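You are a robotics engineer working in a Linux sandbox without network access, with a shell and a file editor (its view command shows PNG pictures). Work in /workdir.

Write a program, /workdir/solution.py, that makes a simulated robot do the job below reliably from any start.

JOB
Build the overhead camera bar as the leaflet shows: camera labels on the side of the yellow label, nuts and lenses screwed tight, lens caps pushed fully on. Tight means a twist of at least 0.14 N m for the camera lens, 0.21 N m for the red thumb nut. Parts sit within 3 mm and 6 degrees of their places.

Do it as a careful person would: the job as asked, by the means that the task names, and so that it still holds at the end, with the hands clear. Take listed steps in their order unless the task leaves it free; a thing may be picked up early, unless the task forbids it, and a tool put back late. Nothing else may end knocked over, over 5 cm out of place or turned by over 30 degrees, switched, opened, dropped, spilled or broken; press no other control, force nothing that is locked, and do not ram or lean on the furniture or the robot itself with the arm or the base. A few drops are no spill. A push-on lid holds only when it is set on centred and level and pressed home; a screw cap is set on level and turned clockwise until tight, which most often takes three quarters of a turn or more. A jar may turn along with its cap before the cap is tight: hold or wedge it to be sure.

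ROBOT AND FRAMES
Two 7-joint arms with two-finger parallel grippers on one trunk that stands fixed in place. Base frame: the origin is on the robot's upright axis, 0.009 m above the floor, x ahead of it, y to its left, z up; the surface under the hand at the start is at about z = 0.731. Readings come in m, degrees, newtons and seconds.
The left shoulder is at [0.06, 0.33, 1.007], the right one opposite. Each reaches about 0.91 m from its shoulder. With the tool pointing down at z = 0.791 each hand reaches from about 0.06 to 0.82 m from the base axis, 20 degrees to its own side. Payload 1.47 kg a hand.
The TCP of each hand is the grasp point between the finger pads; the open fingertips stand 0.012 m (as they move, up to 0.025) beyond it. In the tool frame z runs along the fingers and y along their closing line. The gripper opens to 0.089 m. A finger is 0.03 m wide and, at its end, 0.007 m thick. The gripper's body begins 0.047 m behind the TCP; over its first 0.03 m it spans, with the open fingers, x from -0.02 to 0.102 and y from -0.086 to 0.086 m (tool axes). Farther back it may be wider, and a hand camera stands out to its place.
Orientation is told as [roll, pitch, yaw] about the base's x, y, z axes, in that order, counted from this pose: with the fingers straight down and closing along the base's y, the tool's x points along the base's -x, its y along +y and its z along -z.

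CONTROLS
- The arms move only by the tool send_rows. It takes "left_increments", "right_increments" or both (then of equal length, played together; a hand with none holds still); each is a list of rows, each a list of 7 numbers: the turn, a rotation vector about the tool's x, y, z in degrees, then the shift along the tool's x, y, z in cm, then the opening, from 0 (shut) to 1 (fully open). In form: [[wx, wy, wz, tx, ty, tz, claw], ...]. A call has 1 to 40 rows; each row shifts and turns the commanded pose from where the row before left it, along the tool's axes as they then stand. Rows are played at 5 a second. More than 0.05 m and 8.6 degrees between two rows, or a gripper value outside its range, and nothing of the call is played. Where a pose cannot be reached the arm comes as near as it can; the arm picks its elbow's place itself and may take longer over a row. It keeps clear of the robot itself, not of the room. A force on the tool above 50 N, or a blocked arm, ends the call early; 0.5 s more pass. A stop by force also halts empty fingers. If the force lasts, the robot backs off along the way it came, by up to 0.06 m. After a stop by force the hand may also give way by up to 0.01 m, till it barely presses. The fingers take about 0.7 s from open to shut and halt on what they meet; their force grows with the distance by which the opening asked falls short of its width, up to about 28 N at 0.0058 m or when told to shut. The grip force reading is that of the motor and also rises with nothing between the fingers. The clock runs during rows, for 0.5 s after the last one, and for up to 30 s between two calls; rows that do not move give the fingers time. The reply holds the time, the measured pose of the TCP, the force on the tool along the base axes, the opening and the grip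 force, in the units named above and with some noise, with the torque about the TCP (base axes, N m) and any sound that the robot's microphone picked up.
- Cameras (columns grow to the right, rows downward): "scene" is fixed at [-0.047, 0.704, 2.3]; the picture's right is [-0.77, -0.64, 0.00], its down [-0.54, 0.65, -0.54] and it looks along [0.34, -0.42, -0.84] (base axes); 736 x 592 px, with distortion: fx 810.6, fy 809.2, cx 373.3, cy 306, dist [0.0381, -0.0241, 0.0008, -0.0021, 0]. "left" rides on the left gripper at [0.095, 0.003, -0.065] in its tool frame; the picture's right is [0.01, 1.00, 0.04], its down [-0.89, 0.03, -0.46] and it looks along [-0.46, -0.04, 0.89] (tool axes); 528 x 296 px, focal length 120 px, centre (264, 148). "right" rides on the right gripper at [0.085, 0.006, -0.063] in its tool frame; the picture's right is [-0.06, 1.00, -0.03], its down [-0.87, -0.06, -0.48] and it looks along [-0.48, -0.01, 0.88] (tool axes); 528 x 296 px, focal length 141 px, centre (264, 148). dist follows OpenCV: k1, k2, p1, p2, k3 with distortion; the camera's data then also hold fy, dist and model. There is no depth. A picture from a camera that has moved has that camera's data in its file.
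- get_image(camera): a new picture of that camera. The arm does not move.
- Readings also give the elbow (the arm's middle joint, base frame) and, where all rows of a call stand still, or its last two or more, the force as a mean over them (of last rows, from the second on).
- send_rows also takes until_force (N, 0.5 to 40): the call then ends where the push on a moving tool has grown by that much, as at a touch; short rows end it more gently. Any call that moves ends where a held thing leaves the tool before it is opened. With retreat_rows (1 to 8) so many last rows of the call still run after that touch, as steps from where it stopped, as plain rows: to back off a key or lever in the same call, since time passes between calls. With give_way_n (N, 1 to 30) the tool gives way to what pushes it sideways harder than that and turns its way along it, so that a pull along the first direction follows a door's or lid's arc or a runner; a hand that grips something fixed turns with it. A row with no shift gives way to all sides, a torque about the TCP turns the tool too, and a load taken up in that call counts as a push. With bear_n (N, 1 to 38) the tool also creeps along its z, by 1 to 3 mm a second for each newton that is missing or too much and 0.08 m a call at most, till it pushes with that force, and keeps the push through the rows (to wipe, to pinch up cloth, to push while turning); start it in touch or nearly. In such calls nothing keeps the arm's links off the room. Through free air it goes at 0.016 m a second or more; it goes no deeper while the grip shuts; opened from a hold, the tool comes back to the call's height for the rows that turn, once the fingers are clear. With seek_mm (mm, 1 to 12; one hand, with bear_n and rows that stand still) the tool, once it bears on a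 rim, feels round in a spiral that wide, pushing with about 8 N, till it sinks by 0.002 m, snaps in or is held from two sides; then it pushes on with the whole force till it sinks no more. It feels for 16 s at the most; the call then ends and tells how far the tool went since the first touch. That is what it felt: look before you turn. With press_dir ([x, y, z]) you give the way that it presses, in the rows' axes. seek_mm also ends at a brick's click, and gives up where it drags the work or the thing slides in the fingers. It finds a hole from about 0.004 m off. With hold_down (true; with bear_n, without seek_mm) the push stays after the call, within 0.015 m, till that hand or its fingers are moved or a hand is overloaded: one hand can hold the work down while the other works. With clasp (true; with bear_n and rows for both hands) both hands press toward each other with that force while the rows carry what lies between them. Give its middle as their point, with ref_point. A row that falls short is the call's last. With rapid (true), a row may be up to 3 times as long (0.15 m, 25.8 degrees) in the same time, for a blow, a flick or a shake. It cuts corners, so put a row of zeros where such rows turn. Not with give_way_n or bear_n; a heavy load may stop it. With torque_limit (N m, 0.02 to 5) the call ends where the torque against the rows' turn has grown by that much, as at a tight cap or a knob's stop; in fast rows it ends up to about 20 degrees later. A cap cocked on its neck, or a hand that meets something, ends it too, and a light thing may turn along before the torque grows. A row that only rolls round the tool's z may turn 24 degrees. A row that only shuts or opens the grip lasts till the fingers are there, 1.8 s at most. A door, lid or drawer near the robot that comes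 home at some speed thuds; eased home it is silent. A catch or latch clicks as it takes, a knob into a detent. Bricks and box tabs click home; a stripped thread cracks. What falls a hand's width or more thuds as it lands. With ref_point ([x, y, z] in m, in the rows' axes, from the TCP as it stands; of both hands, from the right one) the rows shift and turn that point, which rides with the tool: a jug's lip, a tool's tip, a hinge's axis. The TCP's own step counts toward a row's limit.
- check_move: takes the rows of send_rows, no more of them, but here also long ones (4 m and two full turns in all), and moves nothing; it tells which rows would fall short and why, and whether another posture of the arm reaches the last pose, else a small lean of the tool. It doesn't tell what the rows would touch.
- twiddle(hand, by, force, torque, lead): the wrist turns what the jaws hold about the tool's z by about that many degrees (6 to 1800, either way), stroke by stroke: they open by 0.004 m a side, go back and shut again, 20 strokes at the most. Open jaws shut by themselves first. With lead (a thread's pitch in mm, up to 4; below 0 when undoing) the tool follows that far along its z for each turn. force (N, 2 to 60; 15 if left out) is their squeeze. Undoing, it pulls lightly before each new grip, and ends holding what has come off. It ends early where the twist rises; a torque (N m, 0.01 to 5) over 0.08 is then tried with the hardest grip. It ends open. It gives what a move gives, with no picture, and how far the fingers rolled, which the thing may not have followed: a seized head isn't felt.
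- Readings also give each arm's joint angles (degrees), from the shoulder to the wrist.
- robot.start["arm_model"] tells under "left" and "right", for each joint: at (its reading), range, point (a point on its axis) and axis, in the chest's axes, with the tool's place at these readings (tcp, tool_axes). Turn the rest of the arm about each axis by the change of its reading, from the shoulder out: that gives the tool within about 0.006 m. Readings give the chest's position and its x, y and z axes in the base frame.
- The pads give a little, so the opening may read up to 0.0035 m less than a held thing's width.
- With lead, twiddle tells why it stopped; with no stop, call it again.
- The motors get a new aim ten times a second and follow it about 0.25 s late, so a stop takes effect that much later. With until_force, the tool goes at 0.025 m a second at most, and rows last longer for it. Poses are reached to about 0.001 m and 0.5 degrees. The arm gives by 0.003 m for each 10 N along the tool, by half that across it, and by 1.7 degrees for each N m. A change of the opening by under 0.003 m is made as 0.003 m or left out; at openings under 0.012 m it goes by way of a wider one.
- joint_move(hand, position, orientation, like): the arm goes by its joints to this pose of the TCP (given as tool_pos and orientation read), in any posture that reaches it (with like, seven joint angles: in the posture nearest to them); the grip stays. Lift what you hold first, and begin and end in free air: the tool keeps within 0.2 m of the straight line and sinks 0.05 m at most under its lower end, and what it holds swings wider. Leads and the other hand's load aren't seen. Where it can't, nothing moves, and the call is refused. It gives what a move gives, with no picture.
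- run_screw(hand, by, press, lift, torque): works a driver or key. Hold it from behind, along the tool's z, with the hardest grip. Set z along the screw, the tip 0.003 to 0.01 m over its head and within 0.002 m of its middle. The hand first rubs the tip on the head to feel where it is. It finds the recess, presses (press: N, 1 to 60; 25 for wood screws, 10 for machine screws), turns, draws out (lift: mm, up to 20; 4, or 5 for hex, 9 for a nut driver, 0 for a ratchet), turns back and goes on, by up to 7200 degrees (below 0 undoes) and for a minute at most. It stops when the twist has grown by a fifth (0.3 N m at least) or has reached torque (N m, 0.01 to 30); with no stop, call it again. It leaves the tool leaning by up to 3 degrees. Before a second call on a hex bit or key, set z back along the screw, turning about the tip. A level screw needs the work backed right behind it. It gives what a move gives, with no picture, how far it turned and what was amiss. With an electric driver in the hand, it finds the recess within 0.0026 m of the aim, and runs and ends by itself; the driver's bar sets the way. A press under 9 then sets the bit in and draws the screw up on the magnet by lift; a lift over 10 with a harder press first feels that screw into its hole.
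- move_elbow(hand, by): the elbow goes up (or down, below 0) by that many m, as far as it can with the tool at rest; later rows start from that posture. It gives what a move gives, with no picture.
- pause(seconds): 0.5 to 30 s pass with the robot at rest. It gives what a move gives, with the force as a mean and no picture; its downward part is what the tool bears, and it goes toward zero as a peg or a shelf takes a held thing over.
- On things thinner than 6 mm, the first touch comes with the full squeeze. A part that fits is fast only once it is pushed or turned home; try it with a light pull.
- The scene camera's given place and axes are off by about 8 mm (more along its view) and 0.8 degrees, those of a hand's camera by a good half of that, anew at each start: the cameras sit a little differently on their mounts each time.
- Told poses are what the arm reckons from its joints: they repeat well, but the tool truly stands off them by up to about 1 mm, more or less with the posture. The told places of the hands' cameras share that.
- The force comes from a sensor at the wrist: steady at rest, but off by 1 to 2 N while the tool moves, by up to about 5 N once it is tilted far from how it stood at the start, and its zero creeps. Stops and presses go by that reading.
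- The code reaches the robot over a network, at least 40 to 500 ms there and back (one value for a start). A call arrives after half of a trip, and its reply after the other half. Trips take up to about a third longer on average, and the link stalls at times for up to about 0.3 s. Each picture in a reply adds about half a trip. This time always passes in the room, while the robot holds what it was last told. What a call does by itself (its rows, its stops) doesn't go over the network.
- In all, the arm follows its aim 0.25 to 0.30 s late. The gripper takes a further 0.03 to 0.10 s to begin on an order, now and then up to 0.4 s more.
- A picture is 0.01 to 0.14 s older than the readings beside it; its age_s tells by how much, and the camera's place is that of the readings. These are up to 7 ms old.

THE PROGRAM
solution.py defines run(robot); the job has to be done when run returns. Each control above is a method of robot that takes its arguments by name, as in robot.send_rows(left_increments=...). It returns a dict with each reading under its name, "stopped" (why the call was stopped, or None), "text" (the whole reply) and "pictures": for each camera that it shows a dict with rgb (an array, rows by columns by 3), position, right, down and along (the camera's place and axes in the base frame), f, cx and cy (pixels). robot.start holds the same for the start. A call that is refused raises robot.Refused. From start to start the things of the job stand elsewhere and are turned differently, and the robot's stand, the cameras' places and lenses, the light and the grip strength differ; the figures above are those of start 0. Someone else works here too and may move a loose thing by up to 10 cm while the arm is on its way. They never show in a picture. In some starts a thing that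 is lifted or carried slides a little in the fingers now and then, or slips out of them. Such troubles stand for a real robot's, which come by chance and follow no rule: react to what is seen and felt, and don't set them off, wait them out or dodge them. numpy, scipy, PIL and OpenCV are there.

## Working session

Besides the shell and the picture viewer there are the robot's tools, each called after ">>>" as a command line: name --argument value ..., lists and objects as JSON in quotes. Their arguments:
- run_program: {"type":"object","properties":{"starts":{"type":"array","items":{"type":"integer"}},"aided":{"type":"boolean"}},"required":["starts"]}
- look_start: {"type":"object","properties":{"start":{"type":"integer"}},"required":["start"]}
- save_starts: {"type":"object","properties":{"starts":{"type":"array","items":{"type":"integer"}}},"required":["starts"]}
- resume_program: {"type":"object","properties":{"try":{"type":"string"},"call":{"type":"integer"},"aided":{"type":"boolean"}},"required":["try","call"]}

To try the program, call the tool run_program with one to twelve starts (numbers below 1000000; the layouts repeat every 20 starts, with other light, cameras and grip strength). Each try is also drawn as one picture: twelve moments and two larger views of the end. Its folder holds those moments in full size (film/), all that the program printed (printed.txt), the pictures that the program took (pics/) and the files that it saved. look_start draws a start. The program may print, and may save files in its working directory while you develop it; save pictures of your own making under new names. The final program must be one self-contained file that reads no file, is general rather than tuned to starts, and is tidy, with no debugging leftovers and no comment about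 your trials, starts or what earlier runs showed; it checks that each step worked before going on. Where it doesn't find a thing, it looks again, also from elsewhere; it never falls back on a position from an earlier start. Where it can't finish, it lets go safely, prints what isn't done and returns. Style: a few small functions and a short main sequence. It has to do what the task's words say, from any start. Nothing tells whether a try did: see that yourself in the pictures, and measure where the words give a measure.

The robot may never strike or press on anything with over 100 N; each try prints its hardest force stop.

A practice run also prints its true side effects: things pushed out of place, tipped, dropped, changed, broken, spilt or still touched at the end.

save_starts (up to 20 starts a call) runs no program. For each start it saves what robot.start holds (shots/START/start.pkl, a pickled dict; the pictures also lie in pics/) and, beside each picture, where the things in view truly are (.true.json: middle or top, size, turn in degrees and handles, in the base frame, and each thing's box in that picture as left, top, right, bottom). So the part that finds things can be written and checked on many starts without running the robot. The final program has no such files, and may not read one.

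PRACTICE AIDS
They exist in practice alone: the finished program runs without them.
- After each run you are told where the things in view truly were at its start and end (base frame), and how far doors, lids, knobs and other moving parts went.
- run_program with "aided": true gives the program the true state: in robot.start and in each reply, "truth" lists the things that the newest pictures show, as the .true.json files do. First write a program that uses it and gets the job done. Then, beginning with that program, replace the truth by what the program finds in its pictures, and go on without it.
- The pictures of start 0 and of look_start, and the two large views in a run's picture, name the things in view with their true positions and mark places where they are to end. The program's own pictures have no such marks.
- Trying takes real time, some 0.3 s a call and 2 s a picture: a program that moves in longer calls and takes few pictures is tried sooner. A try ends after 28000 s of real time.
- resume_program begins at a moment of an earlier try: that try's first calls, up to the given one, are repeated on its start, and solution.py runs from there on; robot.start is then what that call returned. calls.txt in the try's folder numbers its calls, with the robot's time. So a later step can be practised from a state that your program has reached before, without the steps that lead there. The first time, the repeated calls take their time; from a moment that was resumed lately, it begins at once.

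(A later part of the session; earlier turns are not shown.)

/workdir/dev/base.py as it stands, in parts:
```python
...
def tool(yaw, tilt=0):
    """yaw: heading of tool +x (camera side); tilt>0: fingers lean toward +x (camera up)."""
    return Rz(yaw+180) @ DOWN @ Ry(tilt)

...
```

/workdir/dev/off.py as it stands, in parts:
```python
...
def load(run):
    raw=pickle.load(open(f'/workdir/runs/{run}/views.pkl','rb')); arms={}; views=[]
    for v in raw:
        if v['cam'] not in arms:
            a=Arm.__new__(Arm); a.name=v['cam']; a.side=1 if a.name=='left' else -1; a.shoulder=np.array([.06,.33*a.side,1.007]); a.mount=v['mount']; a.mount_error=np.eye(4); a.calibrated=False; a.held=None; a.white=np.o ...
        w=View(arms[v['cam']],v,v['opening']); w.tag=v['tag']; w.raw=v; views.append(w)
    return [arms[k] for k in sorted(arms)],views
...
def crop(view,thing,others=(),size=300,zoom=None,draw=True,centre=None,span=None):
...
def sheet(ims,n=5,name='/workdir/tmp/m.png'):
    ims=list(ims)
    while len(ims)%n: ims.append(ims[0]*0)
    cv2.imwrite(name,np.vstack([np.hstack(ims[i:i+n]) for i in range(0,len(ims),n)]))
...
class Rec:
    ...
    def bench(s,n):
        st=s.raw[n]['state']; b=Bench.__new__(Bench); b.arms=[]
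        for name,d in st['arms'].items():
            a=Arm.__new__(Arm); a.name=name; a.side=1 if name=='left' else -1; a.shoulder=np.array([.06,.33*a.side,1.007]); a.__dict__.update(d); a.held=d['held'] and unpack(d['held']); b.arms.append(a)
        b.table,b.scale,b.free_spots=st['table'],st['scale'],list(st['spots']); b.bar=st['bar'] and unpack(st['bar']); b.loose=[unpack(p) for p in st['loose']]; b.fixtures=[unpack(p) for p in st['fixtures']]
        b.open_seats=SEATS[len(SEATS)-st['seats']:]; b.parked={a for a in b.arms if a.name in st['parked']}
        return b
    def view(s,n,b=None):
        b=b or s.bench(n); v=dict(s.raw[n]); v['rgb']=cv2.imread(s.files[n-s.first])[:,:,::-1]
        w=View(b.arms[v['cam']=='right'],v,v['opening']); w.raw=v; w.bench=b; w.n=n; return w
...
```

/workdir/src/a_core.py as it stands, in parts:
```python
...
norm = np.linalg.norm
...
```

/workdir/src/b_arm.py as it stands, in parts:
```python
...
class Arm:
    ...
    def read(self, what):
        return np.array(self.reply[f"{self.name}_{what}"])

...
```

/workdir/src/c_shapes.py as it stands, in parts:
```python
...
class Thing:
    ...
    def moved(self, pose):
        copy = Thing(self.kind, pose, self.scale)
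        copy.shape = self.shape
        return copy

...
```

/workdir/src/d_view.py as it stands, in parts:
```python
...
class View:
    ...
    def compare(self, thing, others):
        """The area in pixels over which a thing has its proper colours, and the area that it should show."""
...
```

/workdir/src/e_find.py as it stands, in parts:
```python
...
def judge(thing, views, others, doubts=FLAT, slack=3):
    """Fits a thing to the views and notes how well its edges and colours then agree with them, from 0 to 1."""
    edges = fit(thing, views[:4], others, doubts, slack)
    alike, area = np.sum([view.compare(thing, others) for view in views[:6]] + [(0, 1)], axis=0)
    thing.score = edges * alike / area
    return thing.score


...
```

>>> run_program --starts '[101,102,103,104]' --aided true

```text
start 101: the program ran to its end; ended at 775 s after 373 calls; force stops 0; side effects: none; picture: runs/024_start101/film.png
truly, at the start (base frame, m): camera bar middle [0.463, 0.062, 0.779], turned 90.0 degrees; clamp plate middle [0.729, 0.068, 0.758], turned 94.0 degrees; blue camera middle [0.44, 0.324, 0.766], turned 168.0 degrees; ring light middle [0.648, 0.073, 0.751], turned 110.0 degrees; orange lens cap middle [0.758, -0.18, 0.75], turned 61.0 degrees; blue camera middle [0.507, 0.277, 0.766], turned -117.0 degrees; ring light middle [0.775, 0.131, 0.751], turned 94.0 degrees; orange lens cap middle [0.549, -0.268, 0.75], turned -147.0 degrees; blue camera middle [0.606, 0.134, 0.766], turned 108.0 degrees; ring light middle [0.602, -0.458, 0.751], turned -33.0 degrees; orange lens cap middle [0.654, -0.03, 0.75], turned -118.0 degrees; bar spacer middle [0.654, 0.296, 0.759], turned -53.0 degrees; bar spacer middle [0.583, 0.187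, 0.759], turned -65.0 degrees; camera lens middle [0.588, 0.342, 0.76], turned 108.0 degrees; camera lens middle [0.67, 0.407, 0.76], turned -50.0 degrees; camera lens middle [0.547, 0.4, 0.76], turned -14.0 degrees
truly, at the end (base frame, m): camera bar middle [0.463, 0.062, 0.779], turned 90.0 degrees; clamp plate middle [0.464, 0.062, 0.795], turned 90.0 degrees; blue camera middle [0.464, 0.183, 0.779], turned 90.0 degrees; ring light middle [0.648, 0.073, 0.751], turned 110.0 degrees; orange lens cap middle [0.758, -0.18, 0.75], turned 61.0 degrees; blue camera middle [0.464, 0.062, 0.779], turned 90.0 degrees; ring light middle [0.775, 0.131, 0.751], turned 94.0 degrees; orange lens cap middle [0.549, -0.268, 0.75], turned -147.0 degrees; blue camera middle [0.463, -0.058, 0.779], turned 90.0 degrees; ring light middle [0.602, -0.458, 0.751], turned -33.0 degrees; orange lens cap middle [0.654, -0.03, 0.75], turned -118.0 degrees; camera lens middle [0.588, 0.342, 0.76], turned 108.0 degrees; camera lens middle [0.67, 0.407, 0.76], turned -50.0 degrees; camera lens middle [0.547, 0.4, 0.76], turned -14.0 degrees; red thumb nut middle [0.463, 0.002, 0.806], turned 91.0 degrees; red thumb nut middle [0.669, -0.302, 0.753], turned 5.0 degrees
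spacer: the spacer has moved; trying again
nut: the nut does not come tight; trying again
nut: the arm fell short; trying again
nut: the arm fell short; trying again
nut: the arm fell short; trying again
nut: the arm fell short; trying again
nut: the arm fell short; trying again
nut: the arm fell short; trying again
stopped: the arm fell short
not done: nut, nut, lens, lens, lens, ring light, ring light, ring light, cap, cap, cap
end clock 775.4 real 581 cpu 65

start 102: the program ran to its end; ended at 2379 s after 918 calls; force stops 0; side effects: none; picture: runs/024_start102/film.png
truly, at the start (base frame, m): camera bar middle [0.612, 0.075, 0.772], turned -90.0 degrees; clamp plate middle [0.691, 0.07, 0.749], turned 92.0 degrees; blue camera middle [0.764, 0.278, 0.758], turned 102.0 degrees; ring light middle [0.594, -0.154, 0.742], turned 15.0 degrees; orange lens cap middle [0.709, -0.319, 0.741], turned -43.0 degrees; blue camera middle [0.597, 0.543, 0.758], turned 84.0 degrees; ring light middle [0.449, -0.12, 0.742], turned 63.0 degrees; orange lens cap middle [0.52, -0.313, 0.741], turned 32.0 degrees; blue camera middle [0.504, 0.365, 0.758], turned -88.0 degrees; ring light middle [0.615, -0.259, 0.742], turned 146.0 degrees; orange lens cap middle [0.732, -0.175, 0.741], turned -17.0 degrees; bar spacer middle [0.684, 0.431, 0.751], turned 116.0 degrees; bar spacer middle [0.72, 0.372, 0.751], turned -72.0 degrees; camera lens middle [0.587, 0.384, 0.752], turned -64.0 degrees; camera lens middle [0.468, 0.159, 0.752], turned -141.0 degrees; camera lens middle [0.411, 0.333, 0.752], turned 169.0 degrees
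truly, at the end (base frame, m): camera bar middle [0.606, 0.07, 0.772], turned -92.0 degrees; clamp plate middle [0.606, 0.07, 0.79], turned 89.0 degrees; blue camera middle [0.609, 0.199, 0.772], turned -92.0 degrees; ring light middle [0.608, 0.198, 0.8], turned 88.0 degrees; orange lens cap middle [0.709, -0.319, 0.741], turned -43.0 degrees; blue camera middle [0.602, -0.06, 0.772], turned -91.0 degrees; ring light middle [0.398, 0.006, 0.742], turned 63.0 degrees; orange lens cap middle [0.52, -0.313, 0.741], turned 32.0 degrees; blue camera middle [0.605, 0.07, 0.772], turned -92.0 degrees; ring light middle [0.615, -0.259, 0.742], turned 146.0 degrees; orange lens cap middle [0.732, -0.175, 0.741], turned -17.0 degrees; bar spacer middle [0.604, 0.005, 0.771], turned 78.0 degrees; bar spacer middle [0.607, 0.134, 0.771], turned -88.0 degrees; camera lens middle [0.605, 0.07, 0.812], turned -111.0 degrees; camera lens middle [0.609, 0.199, 0.812], turned -66.0 degrees; camera lens middle [0.602, -0.06, 0.812], turned -110.0 degrees
lens: the lens does not go on; trying again
lens: stopped in row 5 (right hand): the held thing left the tool; the commanded pose is now the measured one; trying again
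ring light: the ring light does not go on; trying again
ring light: the ring light has moved; trying again
ring light: the ring light has moved; trying again
ring light: the ring light has moved; trying again
ring light: the ring light has moved; trying again
ring light: the ring light has moved; trying again
ring light: the ring light has moved; trying again
stopped: the ring light has moved
not done: ring light, ring light, cap, cap, cap
end clock 2378.5 real 2041 cpu 169

start 103: the program ran to its end; ended at 1179 s after 446 calls; force stops 0; side effects: none; picture: runs/024_start103/film.png
truly, at the start (base frame, m): camera bar middle [0.44, -0.018, 0.769], turned 49.0 degrees; clamp plate middle [0.644, 0.008, 0.75], turned -99.0 degrees; blue camera middle [0.495, 0.314, 0.756], turned 58.0 degrees; ring light middle [0.716, -0.402, 0.741], turned 136.0 degrees; orange lens cap middle [0.41, -0.278, 0.741], turned -5.0 degrees; blue camera middle [0.729, 0.408, 0.756], turned -36.0 degrees; ring light middle [0.53, -0.273, 0.741], turned 73.0 degrees; orange lens cap middle [0.637, -0.479, 0.741], turned 171.0 degrees; blue camera middle [0.587, 0.299, 0.756], turned -141.0 degrees; ring light middle [0.433, -0.168, 0.741], turned 158.0 degrees; orange lens cap middle [0.512, -0.187, 0.741], turned -75.0 degrees; bar spacer middle [0.771, 0.283, 0.749], turned -38.0 degrees; bar spacer middle [0.582, 0.18, 0.749], turned 64.0 degrees; camera lens middle [0.378, 0.331, 0.75], turned -69.0 degrees; camera lens middle [0.479, 0.426, 0.75], turned -54.0 degrees; camera lens middle [0.583, 0.224, 0.75], turned -147.0 degrees
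truly, at the end (base frame, m): camera bar middle [0.44, -0.018, 0.769], turned 50.0 degrees; clamp plate middle [0.44, -0.018, 0.785], turned -130.0 degrees; blue camera middle [0.362, -0.109, 0.769], turned 50.0 degrees; ring light middle [0.716, -0.402, 0.741], turned 136.0 degrees; orange lens cap middle [0.41, -0.278, 0.741], turned -5.0 degrees; blue camera middle [0.517, 0.074, 0.769], turned 50.0 degrees; ring light middle [0.53, -0.273, 0.741], turned 73.0 degrees; orange lens cap middle [0.637, -0.479, 0.741], turned 171.0 degrees; blue camera middle [0.44, -0.018, 0.769], turned 50.0 degrees; ring light middle [0.433, -0.168, 0.741], turned 158.0 degrees; orange lens cap middle [0.512, -0.187, 0.741], turned -75.0 degrees; camera lens middle [0.378, 0.331, 0.75], turned -69.0 degrees; camera lens middle [0.479, 0.426, 0.75], turned -54.0 degrees; camera lens middle [0.583, 0.224, 0.75], turned -147.0 degrees; red thumb nut middle [0.401, -0.063, 0.796], turned -137.0 degrees; red thumb nut middle [0.479, 0.028, 0.797], turned 114.0 degrees
nut: the nut does not come tight; trying again
nut: the nut does not come tight; trying again
nut: the arm fell short; trying again
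nut: the arm fell short; trying again
nut: the arm fell short; trying again
nut: the arm fell short; trying again
nut: the arm fell short; trying again
nut: the arm fell short; trying again
stopped: the arm fell short
not done: nut, lens, lens, lens, ring light, ring light, ring light, cap, cap, cap
end clock 1178.6 real 914 cpu 69

start 104: the program ran to its end; ended at 2360 s after 852 calls; force stops 0; side effects: none; picture: runs/024_start104/film.png
truly, at the start (base frame, m): camera bar middle [0.56, 0.039, 0.785], turned -82.0 degrees; clamp plate middle [0.659, 0.014, 0.764], turned 87.0 degrees; blue camera middle [0.74, 0.08, 0.771], turned -85.0 degrees; ring light middle [0.482, -0.088, 0.756], turned 145.0 degrees; orange lens cap middle [0.464, -0.376, 0.755], turned 130.0 degrees; blue camera middle [0.64, 0.252, 0.771], turned -65.0 degrees; ring light middle [0.534, -0.287, 0.756], turned -32.0 degrees; orange lens cap middle [0.568, -0.403, 0.755], turned 12.0 degrees; blue camera middle [0.516, 0.326, 0.771], turned -36.0 degrees; ring light middle [0.605, -0.264, 0.756], turned -135.0 degrees; orange lens cap middle [0.424, -0.197, 0.755], turned -59.0 degrees; bar spacer middle [0.701, 0.389, 0.764], turned 159.0 degrees; bar spacer middle [0.774, -0.015, 0.764], turned -123.0 degrees; camera lens middle [0.446, 0.132, 0.765], turned 150.0 degrees; camera lens middle [0.83, 0.361, 0.765], turned 91.0 degrees; camera lens middle [0.54, 0.466, 0.765], turned 64.0 degrees
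truly, at the end (base frame, m): camera bar middle [0.56, 0.039, 0.785], turned -82.0 degrees; clamp plate middle [0.56, 0.038, 0.802], turned 98.0 degrees; blue camera middle [0.56, 0.039, 0.785], turned -81.0 degrees; ring light middle [0.542, 0.163, 0.811], turned 98.0 degrees; orange lens cap middle [0.464, -0.376, 0.755], turned 130.0 degrees; blue camera middle [0.542, 0.163, 0.785], turned -81.0 degrees; ring light middle [0.534, -0.287, 0.756], turned -32.0 degrees; orange lens cap middle [0.568, -0.403, 0.755], turned 12.0 degrees; blue camera middle [0.577, -0.086, 0.785], turned -81.0 degrees; ring light middle [0.561, 0.039, 0.811], turned -37.0 degrees; orange lens cap middle [0.424, -0.197, 0.755], turned -59.0 degrees; camera lens middle [0.542, 0.163, 0.824], turned -35.0 degrees; camera lens middle [0.56, 0.039, 0.823], turned 64.0 degrees; camera lens middle [0.577, -0.086, 0.823], turned 32.0 degrees; red thumb nut middle [0.551, 0.101, 0.813], turned -46.0 degrees; red thumb nut middle [0.568, -0.023, 0.813], turned 107.0 degrees
nut: the nut does not come tight; trying again
ring light: the ring light has moved; trying again
ring light: the ring light has moved; trying again
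ring light: the ring light has moved; trying again
ring light: the ring light has moved; trying again
ring light: the ring light has moved; trying again
ring light: the ring light has moved; trying again
ring light: the ring light has moved; trying again
stopped: the ring light has moved
not done: ring light, cap, cap, cap
end clock 2359.7 real 1755 cpu 161
```

```bash
cd /workdir; sed -n '/DONE spacer 62/,$p' runs/024_start101/log.txt | cut -c1-210 | head -50; echo; sed -n '/DONE plate/,$p' runs/024_start103/log.txt | grep -E "TROUBLE|  ! |DONE| in " | cut -c1-210 | head -20
```

```text
 498.8 c281 p107 DONE spacer 62.5
 508.7 c287 p110 inspect plate [728.4  66.8 757.2] up1 h94 sc0.69 err [-0.6 -1.2 -0.8] yaw -0 tilt 0
 515.9 c291 p111  approach [0.6 0.1 0.2] sc0.56
 520.4 c293 p111  picked left lean 15 0 w 43.9/43.9 [-0.5  0.6 -0.6] J [ 16.6  60.    1.7  58.7  14.9  56.7 -76.4]
 520.4 c294 p112   hold [-2.7  0.8 20.1] sc0.40 err [-1.1 -1.8 -0.5] yaw -0 tilt 0
 528.1 c299 p114   hold [-2.5  0.8 19.4] sc0.50 err [-0.9 -0.8 -0.2] yaw -0 tilt 0
 532.3 c302 p115   hold [-2.5  0.8 19.2] sc0.51 err [-1.3 -1.1 -0.6] yaw -0 tilt 0
 534.9 c304 p115   bar bar [463.2  62.4 778. ] up1 h90 sc0.47 err [ 0.2 -0.6 -0.7] yaw -0 tilt 0 lag [-0.5  0.1  0.5] [-0.5  0.5 -2.1]
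 542.0 c306 p115   in 0.8 [-0.7  0.2 -0.7]
 552.8 c314 p118 inspect plate [463.3  61.9 794. ] up1 h90 sc0.62 err [-0.7 -0.1 -1. ] yaw -0 tilt 0
 552.8 c314 p118 DONE plate 0
 573.9 c323 p121 inspect nut [ 707.9 -257.5  752. ] up1 h17 sc0.45 err [-0.1 -0.5 -1. ] yaw 0 tilt 0
 580.1 c326 p122  approach [ 0.2 -0.1 -0. ] sc0.45
 584.3 c328 p122  picked right lean 0 0 w 25.2/25.8 [0.4 0.4 0. ] J [ 16.3  49.5 -14.1  77.5  12.9  54.6  -0.7]
 584.3 c329 p123   hold [-0.7  0.1 22.9] sc0.36 err [-1.4 -1.1 -1.5] yaw 0 tilt 0
 590.3 c332 p124   hold [-0.7  0.1 23.1] sc0.37 err [-0.5 -0.7 -1.2] yaw 0 tilt 0
 594.3 c335 p125   hold [-0.7  0.1 22.8] sc0.46 err [-0.8 -1.  -0.4] yaw 0 tilt 0
 597.0 c337 p125   bar bar [463.5  61.8 778. ] up1 h90 sc0.48 err [ 0.5 -1.2 -0.7] yaw -0 tilt 0 lag [ 0.3  0.2 -0.5] [0.6 0.2 0. ]
 604.2 c339 p125   wiggled at 8.4 [ 0.5 -0.5  0.1]
 608.6 c342 p125   in 0.4 [ 0.5 -0.1  0.2]
 621.7 c350 p128 inspect nut [463.2   1.5 809.9] up1 h28 sc0.51 err [ 0.2 -1.5 -1.1] yaw 0 tilt 0
 625.4 c353 p129  approach [ 0.2 -0.8 -0. ] sc0.45
 691.6 c355 p129   ! twiddle None  1080.0 [463.8   1.7 831.9] [0.7, 0.0, -0.1] 0.0389
 752.7 c356 p129   ! twiddle None  900.0 [463.3   1.  829.8] [0.5, -0.1, -0.3] 0.0389
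 752.7 c356 p129 TROUBLE in screw_tight the nut does not come tight
 756.9 c358 p129 TROUBLE in go_over the arm fell short
 758.7 c359 p129 TROUBLE in go_over the arm fell short
 759.5 c360 p129 TROUBLE in go_over the arm fell short
 760.4 c361 p129 TROUBLE in go_over the arm fell short
 761.2 c362 p129 TROUBLE in go_over the arm fell short
 762.2 c363 p129 TROUBLE in go_over the arm fell short
 763.0 c364 p129 TROUBLE in go_over the arm fell short
 763.9 c365 p129 TROUBLE in go_over the arm fell short
 764.8 c366 p129 TROUBLE in go_over the arm fell short
 765.7 c367 p129 TROUBLE in go_over the arm fell short
 766.5 c368 p129 TROUBLE in go_over the arm fell short
 767.5 c369 p129 TROUBLE in go_over the arm fell short
 768.3 c370 p129 TROUBLE in go_over the arm fell short
 769.2 c371 p129 TROUBLE in go_over the arm fell short

 675.8 c328 p112 DONE plate 0
 742.3 c360 p119   in 1.5 [1.5 1.4 0.6]
 826.9 c373 p123   ! twiddle None  1040.0 [401.7 -64.1 821.7] [0.8, 0.9, 0.0] 0.0388
 887.2 c374 p123   ! twiddle None  900.0 [402.2 -62.7 820.1] [1.2, 1.2, 0.0] 0.0384
 887.2 c374 p123 TROUBLE in screw_tight the nut does not come tight
 950.4 c386 p127   ! twiddle the twist at the wrist rose to the torque asked for  418.0 [402.4 -63.  822.9] [0.8, 1.1, 0.0] 0.0384
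 950.4 c386 p127 DONE nut -62.5
1000.6 c412 p134   in 1.4 [1.9 1.6 1. ]
1094.0 c428 p138   ! twiddle None  1100.0 [478.9  27.7 822.5] [-0.1, 0.2, 0.2] 0.0384
1154.1 c429 p138   ! twiddle None  900.0 [479.1  27.8 820.8] [0.2, 0.2, 0.4] 0.0384
1154.1 c429 p138 TROUBLE in screw_tight the nut does not come tight
1158.0 c431 p138 TROUBLE in go_over the arm fell short
1159.1 c432 p138 TROUBLE in go_over the arm fell short
1160.2 c433 p138 TROUBLE in go_over the arm fell short
1161.3 c434 p138 TROUBLE in go_over the arm fell short
1162.4 c435 p138 TROUBLE in go_over the arm fell short
1163.5 c436 p138 TROUBLE in go_over the arm fell short
1164.5 c437 p138 TROUBLE in go_over the arm fell short
1165.6 c438 p138 TROUBLE in go_over the arm fell short
1166.6 c439 p138 TROUBLE in go_over the arm fell short
```

```bash
cd /workdir && for s in 102 104; do echo == $s; sed -n '/DONE plate/,$p' runs/024_start$s/log.txt | grep -E "TROUBLE|  ! |DONE| in |wigg|  bar" | sed 's/the twist at the wrist rose to the torque asked for/TORQUE/; s/up1//; s/lag.*//' | cut -c1-150; done
```

```text
== 102
 619.1 c325 p112 DONE plate 0
 698.7 c365 p123   bar bar [610.8  74.2 771.4]  h-90 sc0.41 err [-1.2 -0.8 -0.5] yaw 1 tilt 0 
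 706.2 c367 p123   wiggled at 9.6 [-0.3  2.9  2.5]
 712.7 c370 p123   wiggled at 8.9 [1.3 2.6 0.3]
 717.5 c373 p123   in -0.4 [0.5 0.3 1. ]
 802.7 c387 p127   ! twiddle None  1070.0 [612.3 139.4 826. ] [0.4, 0.2, 0.5] 0.0412
 871.1 c388 p127   ! twiddle TORQUE  858.0 [611.7 140.1 824.7] [0.5, 0.4, 0.5] 0.0412
 871.1 c388 p127 DONE nut -62.5
 922.0 c415 p134   bar bar [611.   73.9 771.7]  h-90 sc0.40 err [ 0.  -1.1 -0.5] yaw -0 tilt 0 
 929.8 c417 p134   wiggled at 9.0 [-0.4  1.   2.8]
 934.5 c420 p134   in -0.9 [0.1 0.5 1. ]
1026.5 c436 p138   ! twiddle None  1070.0 [610.9  10.1 826.6] [0.7, 0.0, -0.4] 0.0412
1095.7 c437 p138   ! twiddle TORQUE  848.0 [609.8  10.8 823.9] [0.7, 0.0, -0.2] 0.0412
1095.7 c437 p138 DONE nut 62.5
1177.4 c478 p149   bar bar [610.7  74.6 771.7]  h-90 sc0.37 err [-0.3 -0.4 -0.5] yaw -0 tilt 0 
1179.9 c479 p149   in 0.7 [1.7 1.4 0.7]
1265.4 c492 p153   ! twiddle None  1120.0 [611.2 204.4 834.2] [-0.1, 0.4, 0.5] 0.0497
1301.2 c493 p153   ! twiddle TORQUE  283.0 [611.4 204.3 834. ] [0.2, 0.5, 0.6] 0.0491
1301.2 c493 p153 DONE lens -125
1382.8 c535 p164   bar bar [610.2  75.8 783. ]  h-90 sc0.33 err [-0.8  0.8 -0.5] yaw -0 tilt 0 
1389.6 c537 p164   wiggled at 1.5 [ 0.8 -0.9  2.7]
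1396.3 c540 p164   wiggled at 1.5 [1.2 0.1 3.1]
1403.1 c543 p164   wiggled at 1.6 [1.2 0.1 3. ]
1409.9 c546 p164   wiggled at 1.6 [ 1.1 -0.7  3.2]
1416.4 c549 p164   wiggled at 1.6 [0.3 0.1 3.5]
1423.2 c552 p164   wiggled at 1.6 [-0.1  0.4  3.2]
1424.0 c553 p164 TROUBLE in insert the lens does not go on
1486.3 c585 p174   bar bar [605.1  70.5 783. ]  h-91 sc0.33 err [-0.9  0.5 -0.5] yaw 1 tilt 0 
1488.6 c586 p174   in 1.1 [ 0.6 -0.2 -0.4]
1584.5 c604 p178   ! twiddle None  1080.0 [605.6  69.3 835.2] [0.2, 0.6, 0.4] 0.0488
1621.0 c605 p178   ! twiddle TORQUE  315.0 [604.6  68.6 834.9] [0.6, 0.8, 0.6] 0.0491
1621.0 c605 p178 DONE lens 0
1693.5 c641 p187   ! send_rows stopped in row 5 (right hand): the held thing left the tool; the commanded pose is now the measured one   [445.9   5.5 
1693.5 c641 p187 TROUBLE in go_over stopped in row 5 (right hand): the held thing left the tool; the commanded pose is now the measured one
1753.2 c675 p200   bar bar [604.9  70.5 783. ]  h-91 sc0.32 err [-1.1  0.5 -0.5] yaw 1 tilt 0 
1755.7 c676 p200   in 0.9 [ 1.  -0.5 -0.9]
1850.2 c693 p204   ! twiddle None  1060.0 [601.7 -59.7 834.7] [0.3, 1.0, 0.5] 0.0491
1886.8 c694 p204   ! twiddle TORQUE  309.0 [601.6 -60.5 834.6] [0.4, 0.8, 0.4] 0.0497
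1886.8 c694 p204 DONE lens 125
1976.4 c739 p215   bar bar [604.9  69.5 783. ]  h-91 sc0.36 err [-1.1 -0.5 -0.5] yaw 1 tilt 0 
1986.0 c741 p215   in 0.5 [0.5 1.1 0.9]
1998.8 c750 p218 DONE ring light -125
2032.1 c771 p225   bar bar [604.8  69.  783. ]  h-91 sc0.44 err [-1.2 -1.  -0.5] yaw 1 tilt 0 
2046.0 c774 p225   wiggled at 2.2 [1.  0.6 3.5]
2052.5 c777 p225   wiggled at 2.2 [-0.3  1.6  4.4]
2058.8 c780 p225   wiggled at 2.0 [0.4 2.3 3.9]
2065.3 c783 p225   wiggled at 2.0 [0.8 0.6 3.2]
2071.8 c786 p225   wiggled at 2.0 [0.4 1.4 3.6]
2078.2 c789 p225   wiggled at 2.0 [1.3 0.5 3.4]
2079.0 c790 p225 TROUBLE in insert the ring light does not go on
2146.2 c815 p232 TROUBLE in approach the ring light has moved
2181.9 c831 p239 TROUBLE in approach the ring light has moved
2218.4 c848 p246 TROUBLE in approach the ring light has moved
2255.6 c865 p253 TROUBLE in approach the ring light has moved
2291.2 c881 p260 TROUBLE in approach the ring light has moved
2328.4 c898 p267 TROUBLE in approach the ring light has moved
2371.6 c915 p274 TROUBLE in approach the ring light has moved
== 104
 684.9 c337 p116 DONE plate 0
 726.4 c358 p123   bar bar [560.5  39.2 784.8]  h-82 sc0.37 err [0.5 0.2 0. ] yaw -0 tilt 0 
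 732.3 c360 p123   in -0.3 [-1.  -0.5  0.4]
 827.6 c377 p127   ! twiddle None  1090.0 [550.5 102.6 838.8] [-0.3, 0.2, -0.4] 0.0407
 897.9 c378 p127   ! twiddle None  843.0 [550.8 102.3 835.9] [-0.3, 0.1, -0.4] 0.0407
 897.9 c378 p127 TROUBLE in screw_tight the nut does not come tight
 946.9 c394 p131   ! twiddle TORQUE  17.0 [550.7 101.3 841.5] [-0.4, 0.0, 0.1] 0.0407
 946.9 c394 p131 DONE nut -62.5
 984.3 c415 p138   bar bar [560.1  39.4 785.1]  h-82 sc0.37 err [0.1 0.4 0. ] yaw -0 tilt 0 
 992.1 c417 p138   wiggled at 9.3 [-0.8 -0.1  0. ]
 997.1 c420 p138   in 0.5 [-0.5  0.3  0.3]
1081.7 c433 p142   ! twiddle None  1080.0 [568.7 -23.2 839.2] [-0.4, -0.2, -0.2] 0.0405
1155.2 c434 p142   ! twiddle TORQUE  797.0 [568.6 -23.9 837.7] [-0.3, 0.0, 0.0] 0.0396
1155.2 c434 p142 DONE nut 62.5
1287.9 c495 p157   bar bar [560.2  38.9 785.1]  h-82 sc0.32 err [ 0.2 -0.1  0. ] yaw 0 tilt 0 
1290.7 c496 p157   in -0.1 [-0.5  0.3 -2.4]
1397.9 c515 p161   ! twiddle None  1050.0 [542.8 163.4 847.7] [-0.4, -0.2, -0.5] 0.0481
1432.0 c516 p161   ! twiddle TORQUE  212.0 [542.7 163.1 847.3] [-0.4, -0.3, -0.2] 0.0476
1432.0 c516 p161 DONE lens -125
1564.7 c575 p176   bar bar [560.7  39.  796.1]  h-82 sc0.41 err [0.7 0.  0. ] yaw -0 tilt 0 
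1567.4 c576 p176   in 0.4 [-0.3  0.4 -1.1]
1665.7 c592 p180   ! twiddle None  1080.0 [560.6  39.  846.9] [-0.4, -0.2, -0.4] 0.0481
1690.7 c593 p180   ! twiddle TORQUE  132.0 [560.1  38.7 846.4] [-0.5, -0.2, -0.3] 0.0481
1690.7 c593 p180 DONE lens 0
1787.8 c638 p191   bar bar [560.6  38.6 796.1]  h-82 sc0.32 err [ 0.6 -0.4  0. ] yaw -0 tilt 0 
1790.3 c639 p191   in 0.9 [-0.6 -0.2 -0.9]
1885.8 c655 p195   ! twiddle None  1050.0 [577.6 -85.3 847.5] [-0.6, 0.2, -0.4] 0.0481
1920.0 c656 p195   ! twiddle TORQUE  183.0 [577.5 -85.6 847.4] [-0.7, 0.5, -0.5] 0.0481
1920.0 c656 p195 DONE lens 125
1958.1 c678 p202   bar bar [559.9  39.8 796.1]  h-82 sc0.38 err [-0.1  0.8  0. ] yaw 0 tilt 0 
1967.9 c680 p202   in 0.7 [-0.4  0.3  0.1]
1979.9 c688 p205 DONE ring light -125
2024.2 c712 p212   bar bar [560.3  39.2 796.1]  h-82 sc0.43 err [0.3 0.2 0. ] yaw 0 tilt 0 
2032.2 c714 p212   wiggled at 36.4 [-0.1 -0.8 -0.5]
2041.5 c717 p212   in 0.6 [-0.6 -0.8  0.1]
2054.5 c725 p215 DONE ring light 0
2070.8 c734 p219 TROUBLE in approach the ring light has moved
2115.5 c750 p226 TROUBLE in approach the ring light has moved
2153.4 c766 p233 TROUBLE in approach the ring light has moved
2193.8 c783 p240 TROUBLE in approach the ring light has moved
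2232.9 c799 p247 TROUBLE in approach the ring light has moved
2273.9 c816 p254 TROUBLE in approach the ring light has moved
2312.7 c832 p261 TROUBLE in approach the ring light has moved
2352.5 c849 p268 TROUBLE in approach the ring light has moved
```

```bash
cd /workdir && cat > tmp/a.py <<'E'
exec(open('/workdir/dev/off.py').read())
ims=[]
for run,n in (('024_start102',232),('024_start104',219),('024_start104',209)):
    r=Rec(run); b=r.bench(n); v=r.view(n,b); t=min(b.loose,key=lambda t:norm(t.centre-v.tool[:3,3])); oth=[o for o in b.things if o is not t]
    ims.append(crop(v,t,oth,draw=False,size=400)); ims.append(crop(v,t,oth,size=400)); s=t.moved(t.pose); print(judge(s,[v],oth),(s.centre-t.centre)*1000,v.compare(s,oth)); ims.append(crop(v,s,oth,size=400))
sheet(ims,3)
import pickle; print(pickle.load(open('shots/0/start.pkl','rb'))['arm_model']['left']['range'])
E
python3 tmp/a.py; grep -E "approach|inspect ring" runs/024_start104/log.txt | tail -22 | cut -c1-150; sed -n 353,360p runs/024_start101/calls.txt | cut -c1-300
```

```text
0.2154425616381327 [3.8734 1.1699 0.    ] (np.float64(745.3685962589376), np.float64(994.175900413906))
0.17247946198764086 [2.5715 3.1681 0.    ] (np.float64(975.3041743545004), np.float64(1369.1669156496148))
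0.6988168506393592 [-0.0674  0.2711  0.    ] (np.float64(1183.569588230557), np.float64(1333.83652926158))
[[-175.0, 175.0], [-116.0, 118.0], [-175.0, 175.0], [-3.0, 181.0], [-175.0, 175.0], [-95.0, 178.0], [-175.0, 175.0]]
1934.8 c664 p198 inspect ring light [482.4 -87.8 756. ] up1 h-5 sc0.80 err [0.4 0.2 0. ] yaw 0 tilt 0
1939.5 c667 p199  approach [0.  0.2 0. ] sc0.63
1979.9 c688 p205 inspect ring light [542.6 163.4 811.1] up1 h-52 sc0.70 err [0.6 0.4 0.1] yaw 0 tilt 0
1998.3 c697 p208 inspect ring light [ 605.  -264.5  756. ] up1 h75 sc0.49 err [ 0.  -0.5  0. ] yaw 0 tilt 0
2003.6 c700 p209  approach [-0.1 -0.3 -0. ] sc0.70
2054.5 c725 p215 inspect ring light [561.2  39.2 811.1] up1 h172 sc0.50 err [0.2 0.2 0.1] yaw 0 tilt 0
2064.7 c731 p218 inspect ring light [ 534.6 -286.8  756. ] up1 h77 sc0.33 err [0.6 0.2 0. ] yaw 0 tilt 0
2070.8 c734 p219 TROUBLE in approach the ring light has moved
2109.4 c747 p225 inspect ring light [ 534.5 -286.8  756. ] up1 h76 sc0.34 err [0.5 0.2 0. ] yaw 0 tilt 0
2115.5 c750 p226 TROUBLE in approach the ring light has moved
2147.4 c763 p232 inspect ring light [ 534.2 -286.9  756. ] up1 h76 sc0.34 err [0.2 0.1 0. ] yaw 0 tilt 0
2153.4 c766 p233 TROUBLE in approach the ring light has moved
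2187.5 c780 p239 inspect ring light [ 534.5 -286.9  756. ] up1 h76 sc0.34 err [0.5 0.1 0. ] yaw 0 tilt 0
2193.8 c783 p240 TROUBLE in approach the ring light has moved
2226.8 c796 p246 inspect ring light [ 534.3 -286.9  756. ] up1 h76 sc0.34 err [0.3 0.1 0. ] yaw 0 tilt 0
2232.9 c799 p247 TROUBLE in approach the ring light has moved
2267.8 c813 p253 inspect ring light [ 534.5 -286.9  756. ] up1 h77 sc0.34 err [0.5 0.1 0. ] yaw 0 tilt 0
2273.9 c816 p254 TROUBLE in approach the ring light has moved
2306.7 c829 p260 inspect ring light [ 534.4 -286.9  756. ] up1 h76 sc0.34 err [0.4 0.1 0. ] yaw 0 tilt 0
2312.7 c832 p261 TROUBLE in approach the ring light has moved
2346.4 c846 p267 inspect ring light [ 534.5 -286.7  756. ] up1 h76 sc0.33 err [0.5 0.3 0. ] yaw 0 tilt 0
2352.5 c849 p268 TROUBLE in approach the ring light has moved
353 625.4 s get_image
354 628.4 s send_rows
355 691.6 s twiddle
356 752.7 s twiddle
357 754.5 s send_rows
358 756.9 s send_rows
359 758.7 s send_rows
360 759.5 s send_rows
```

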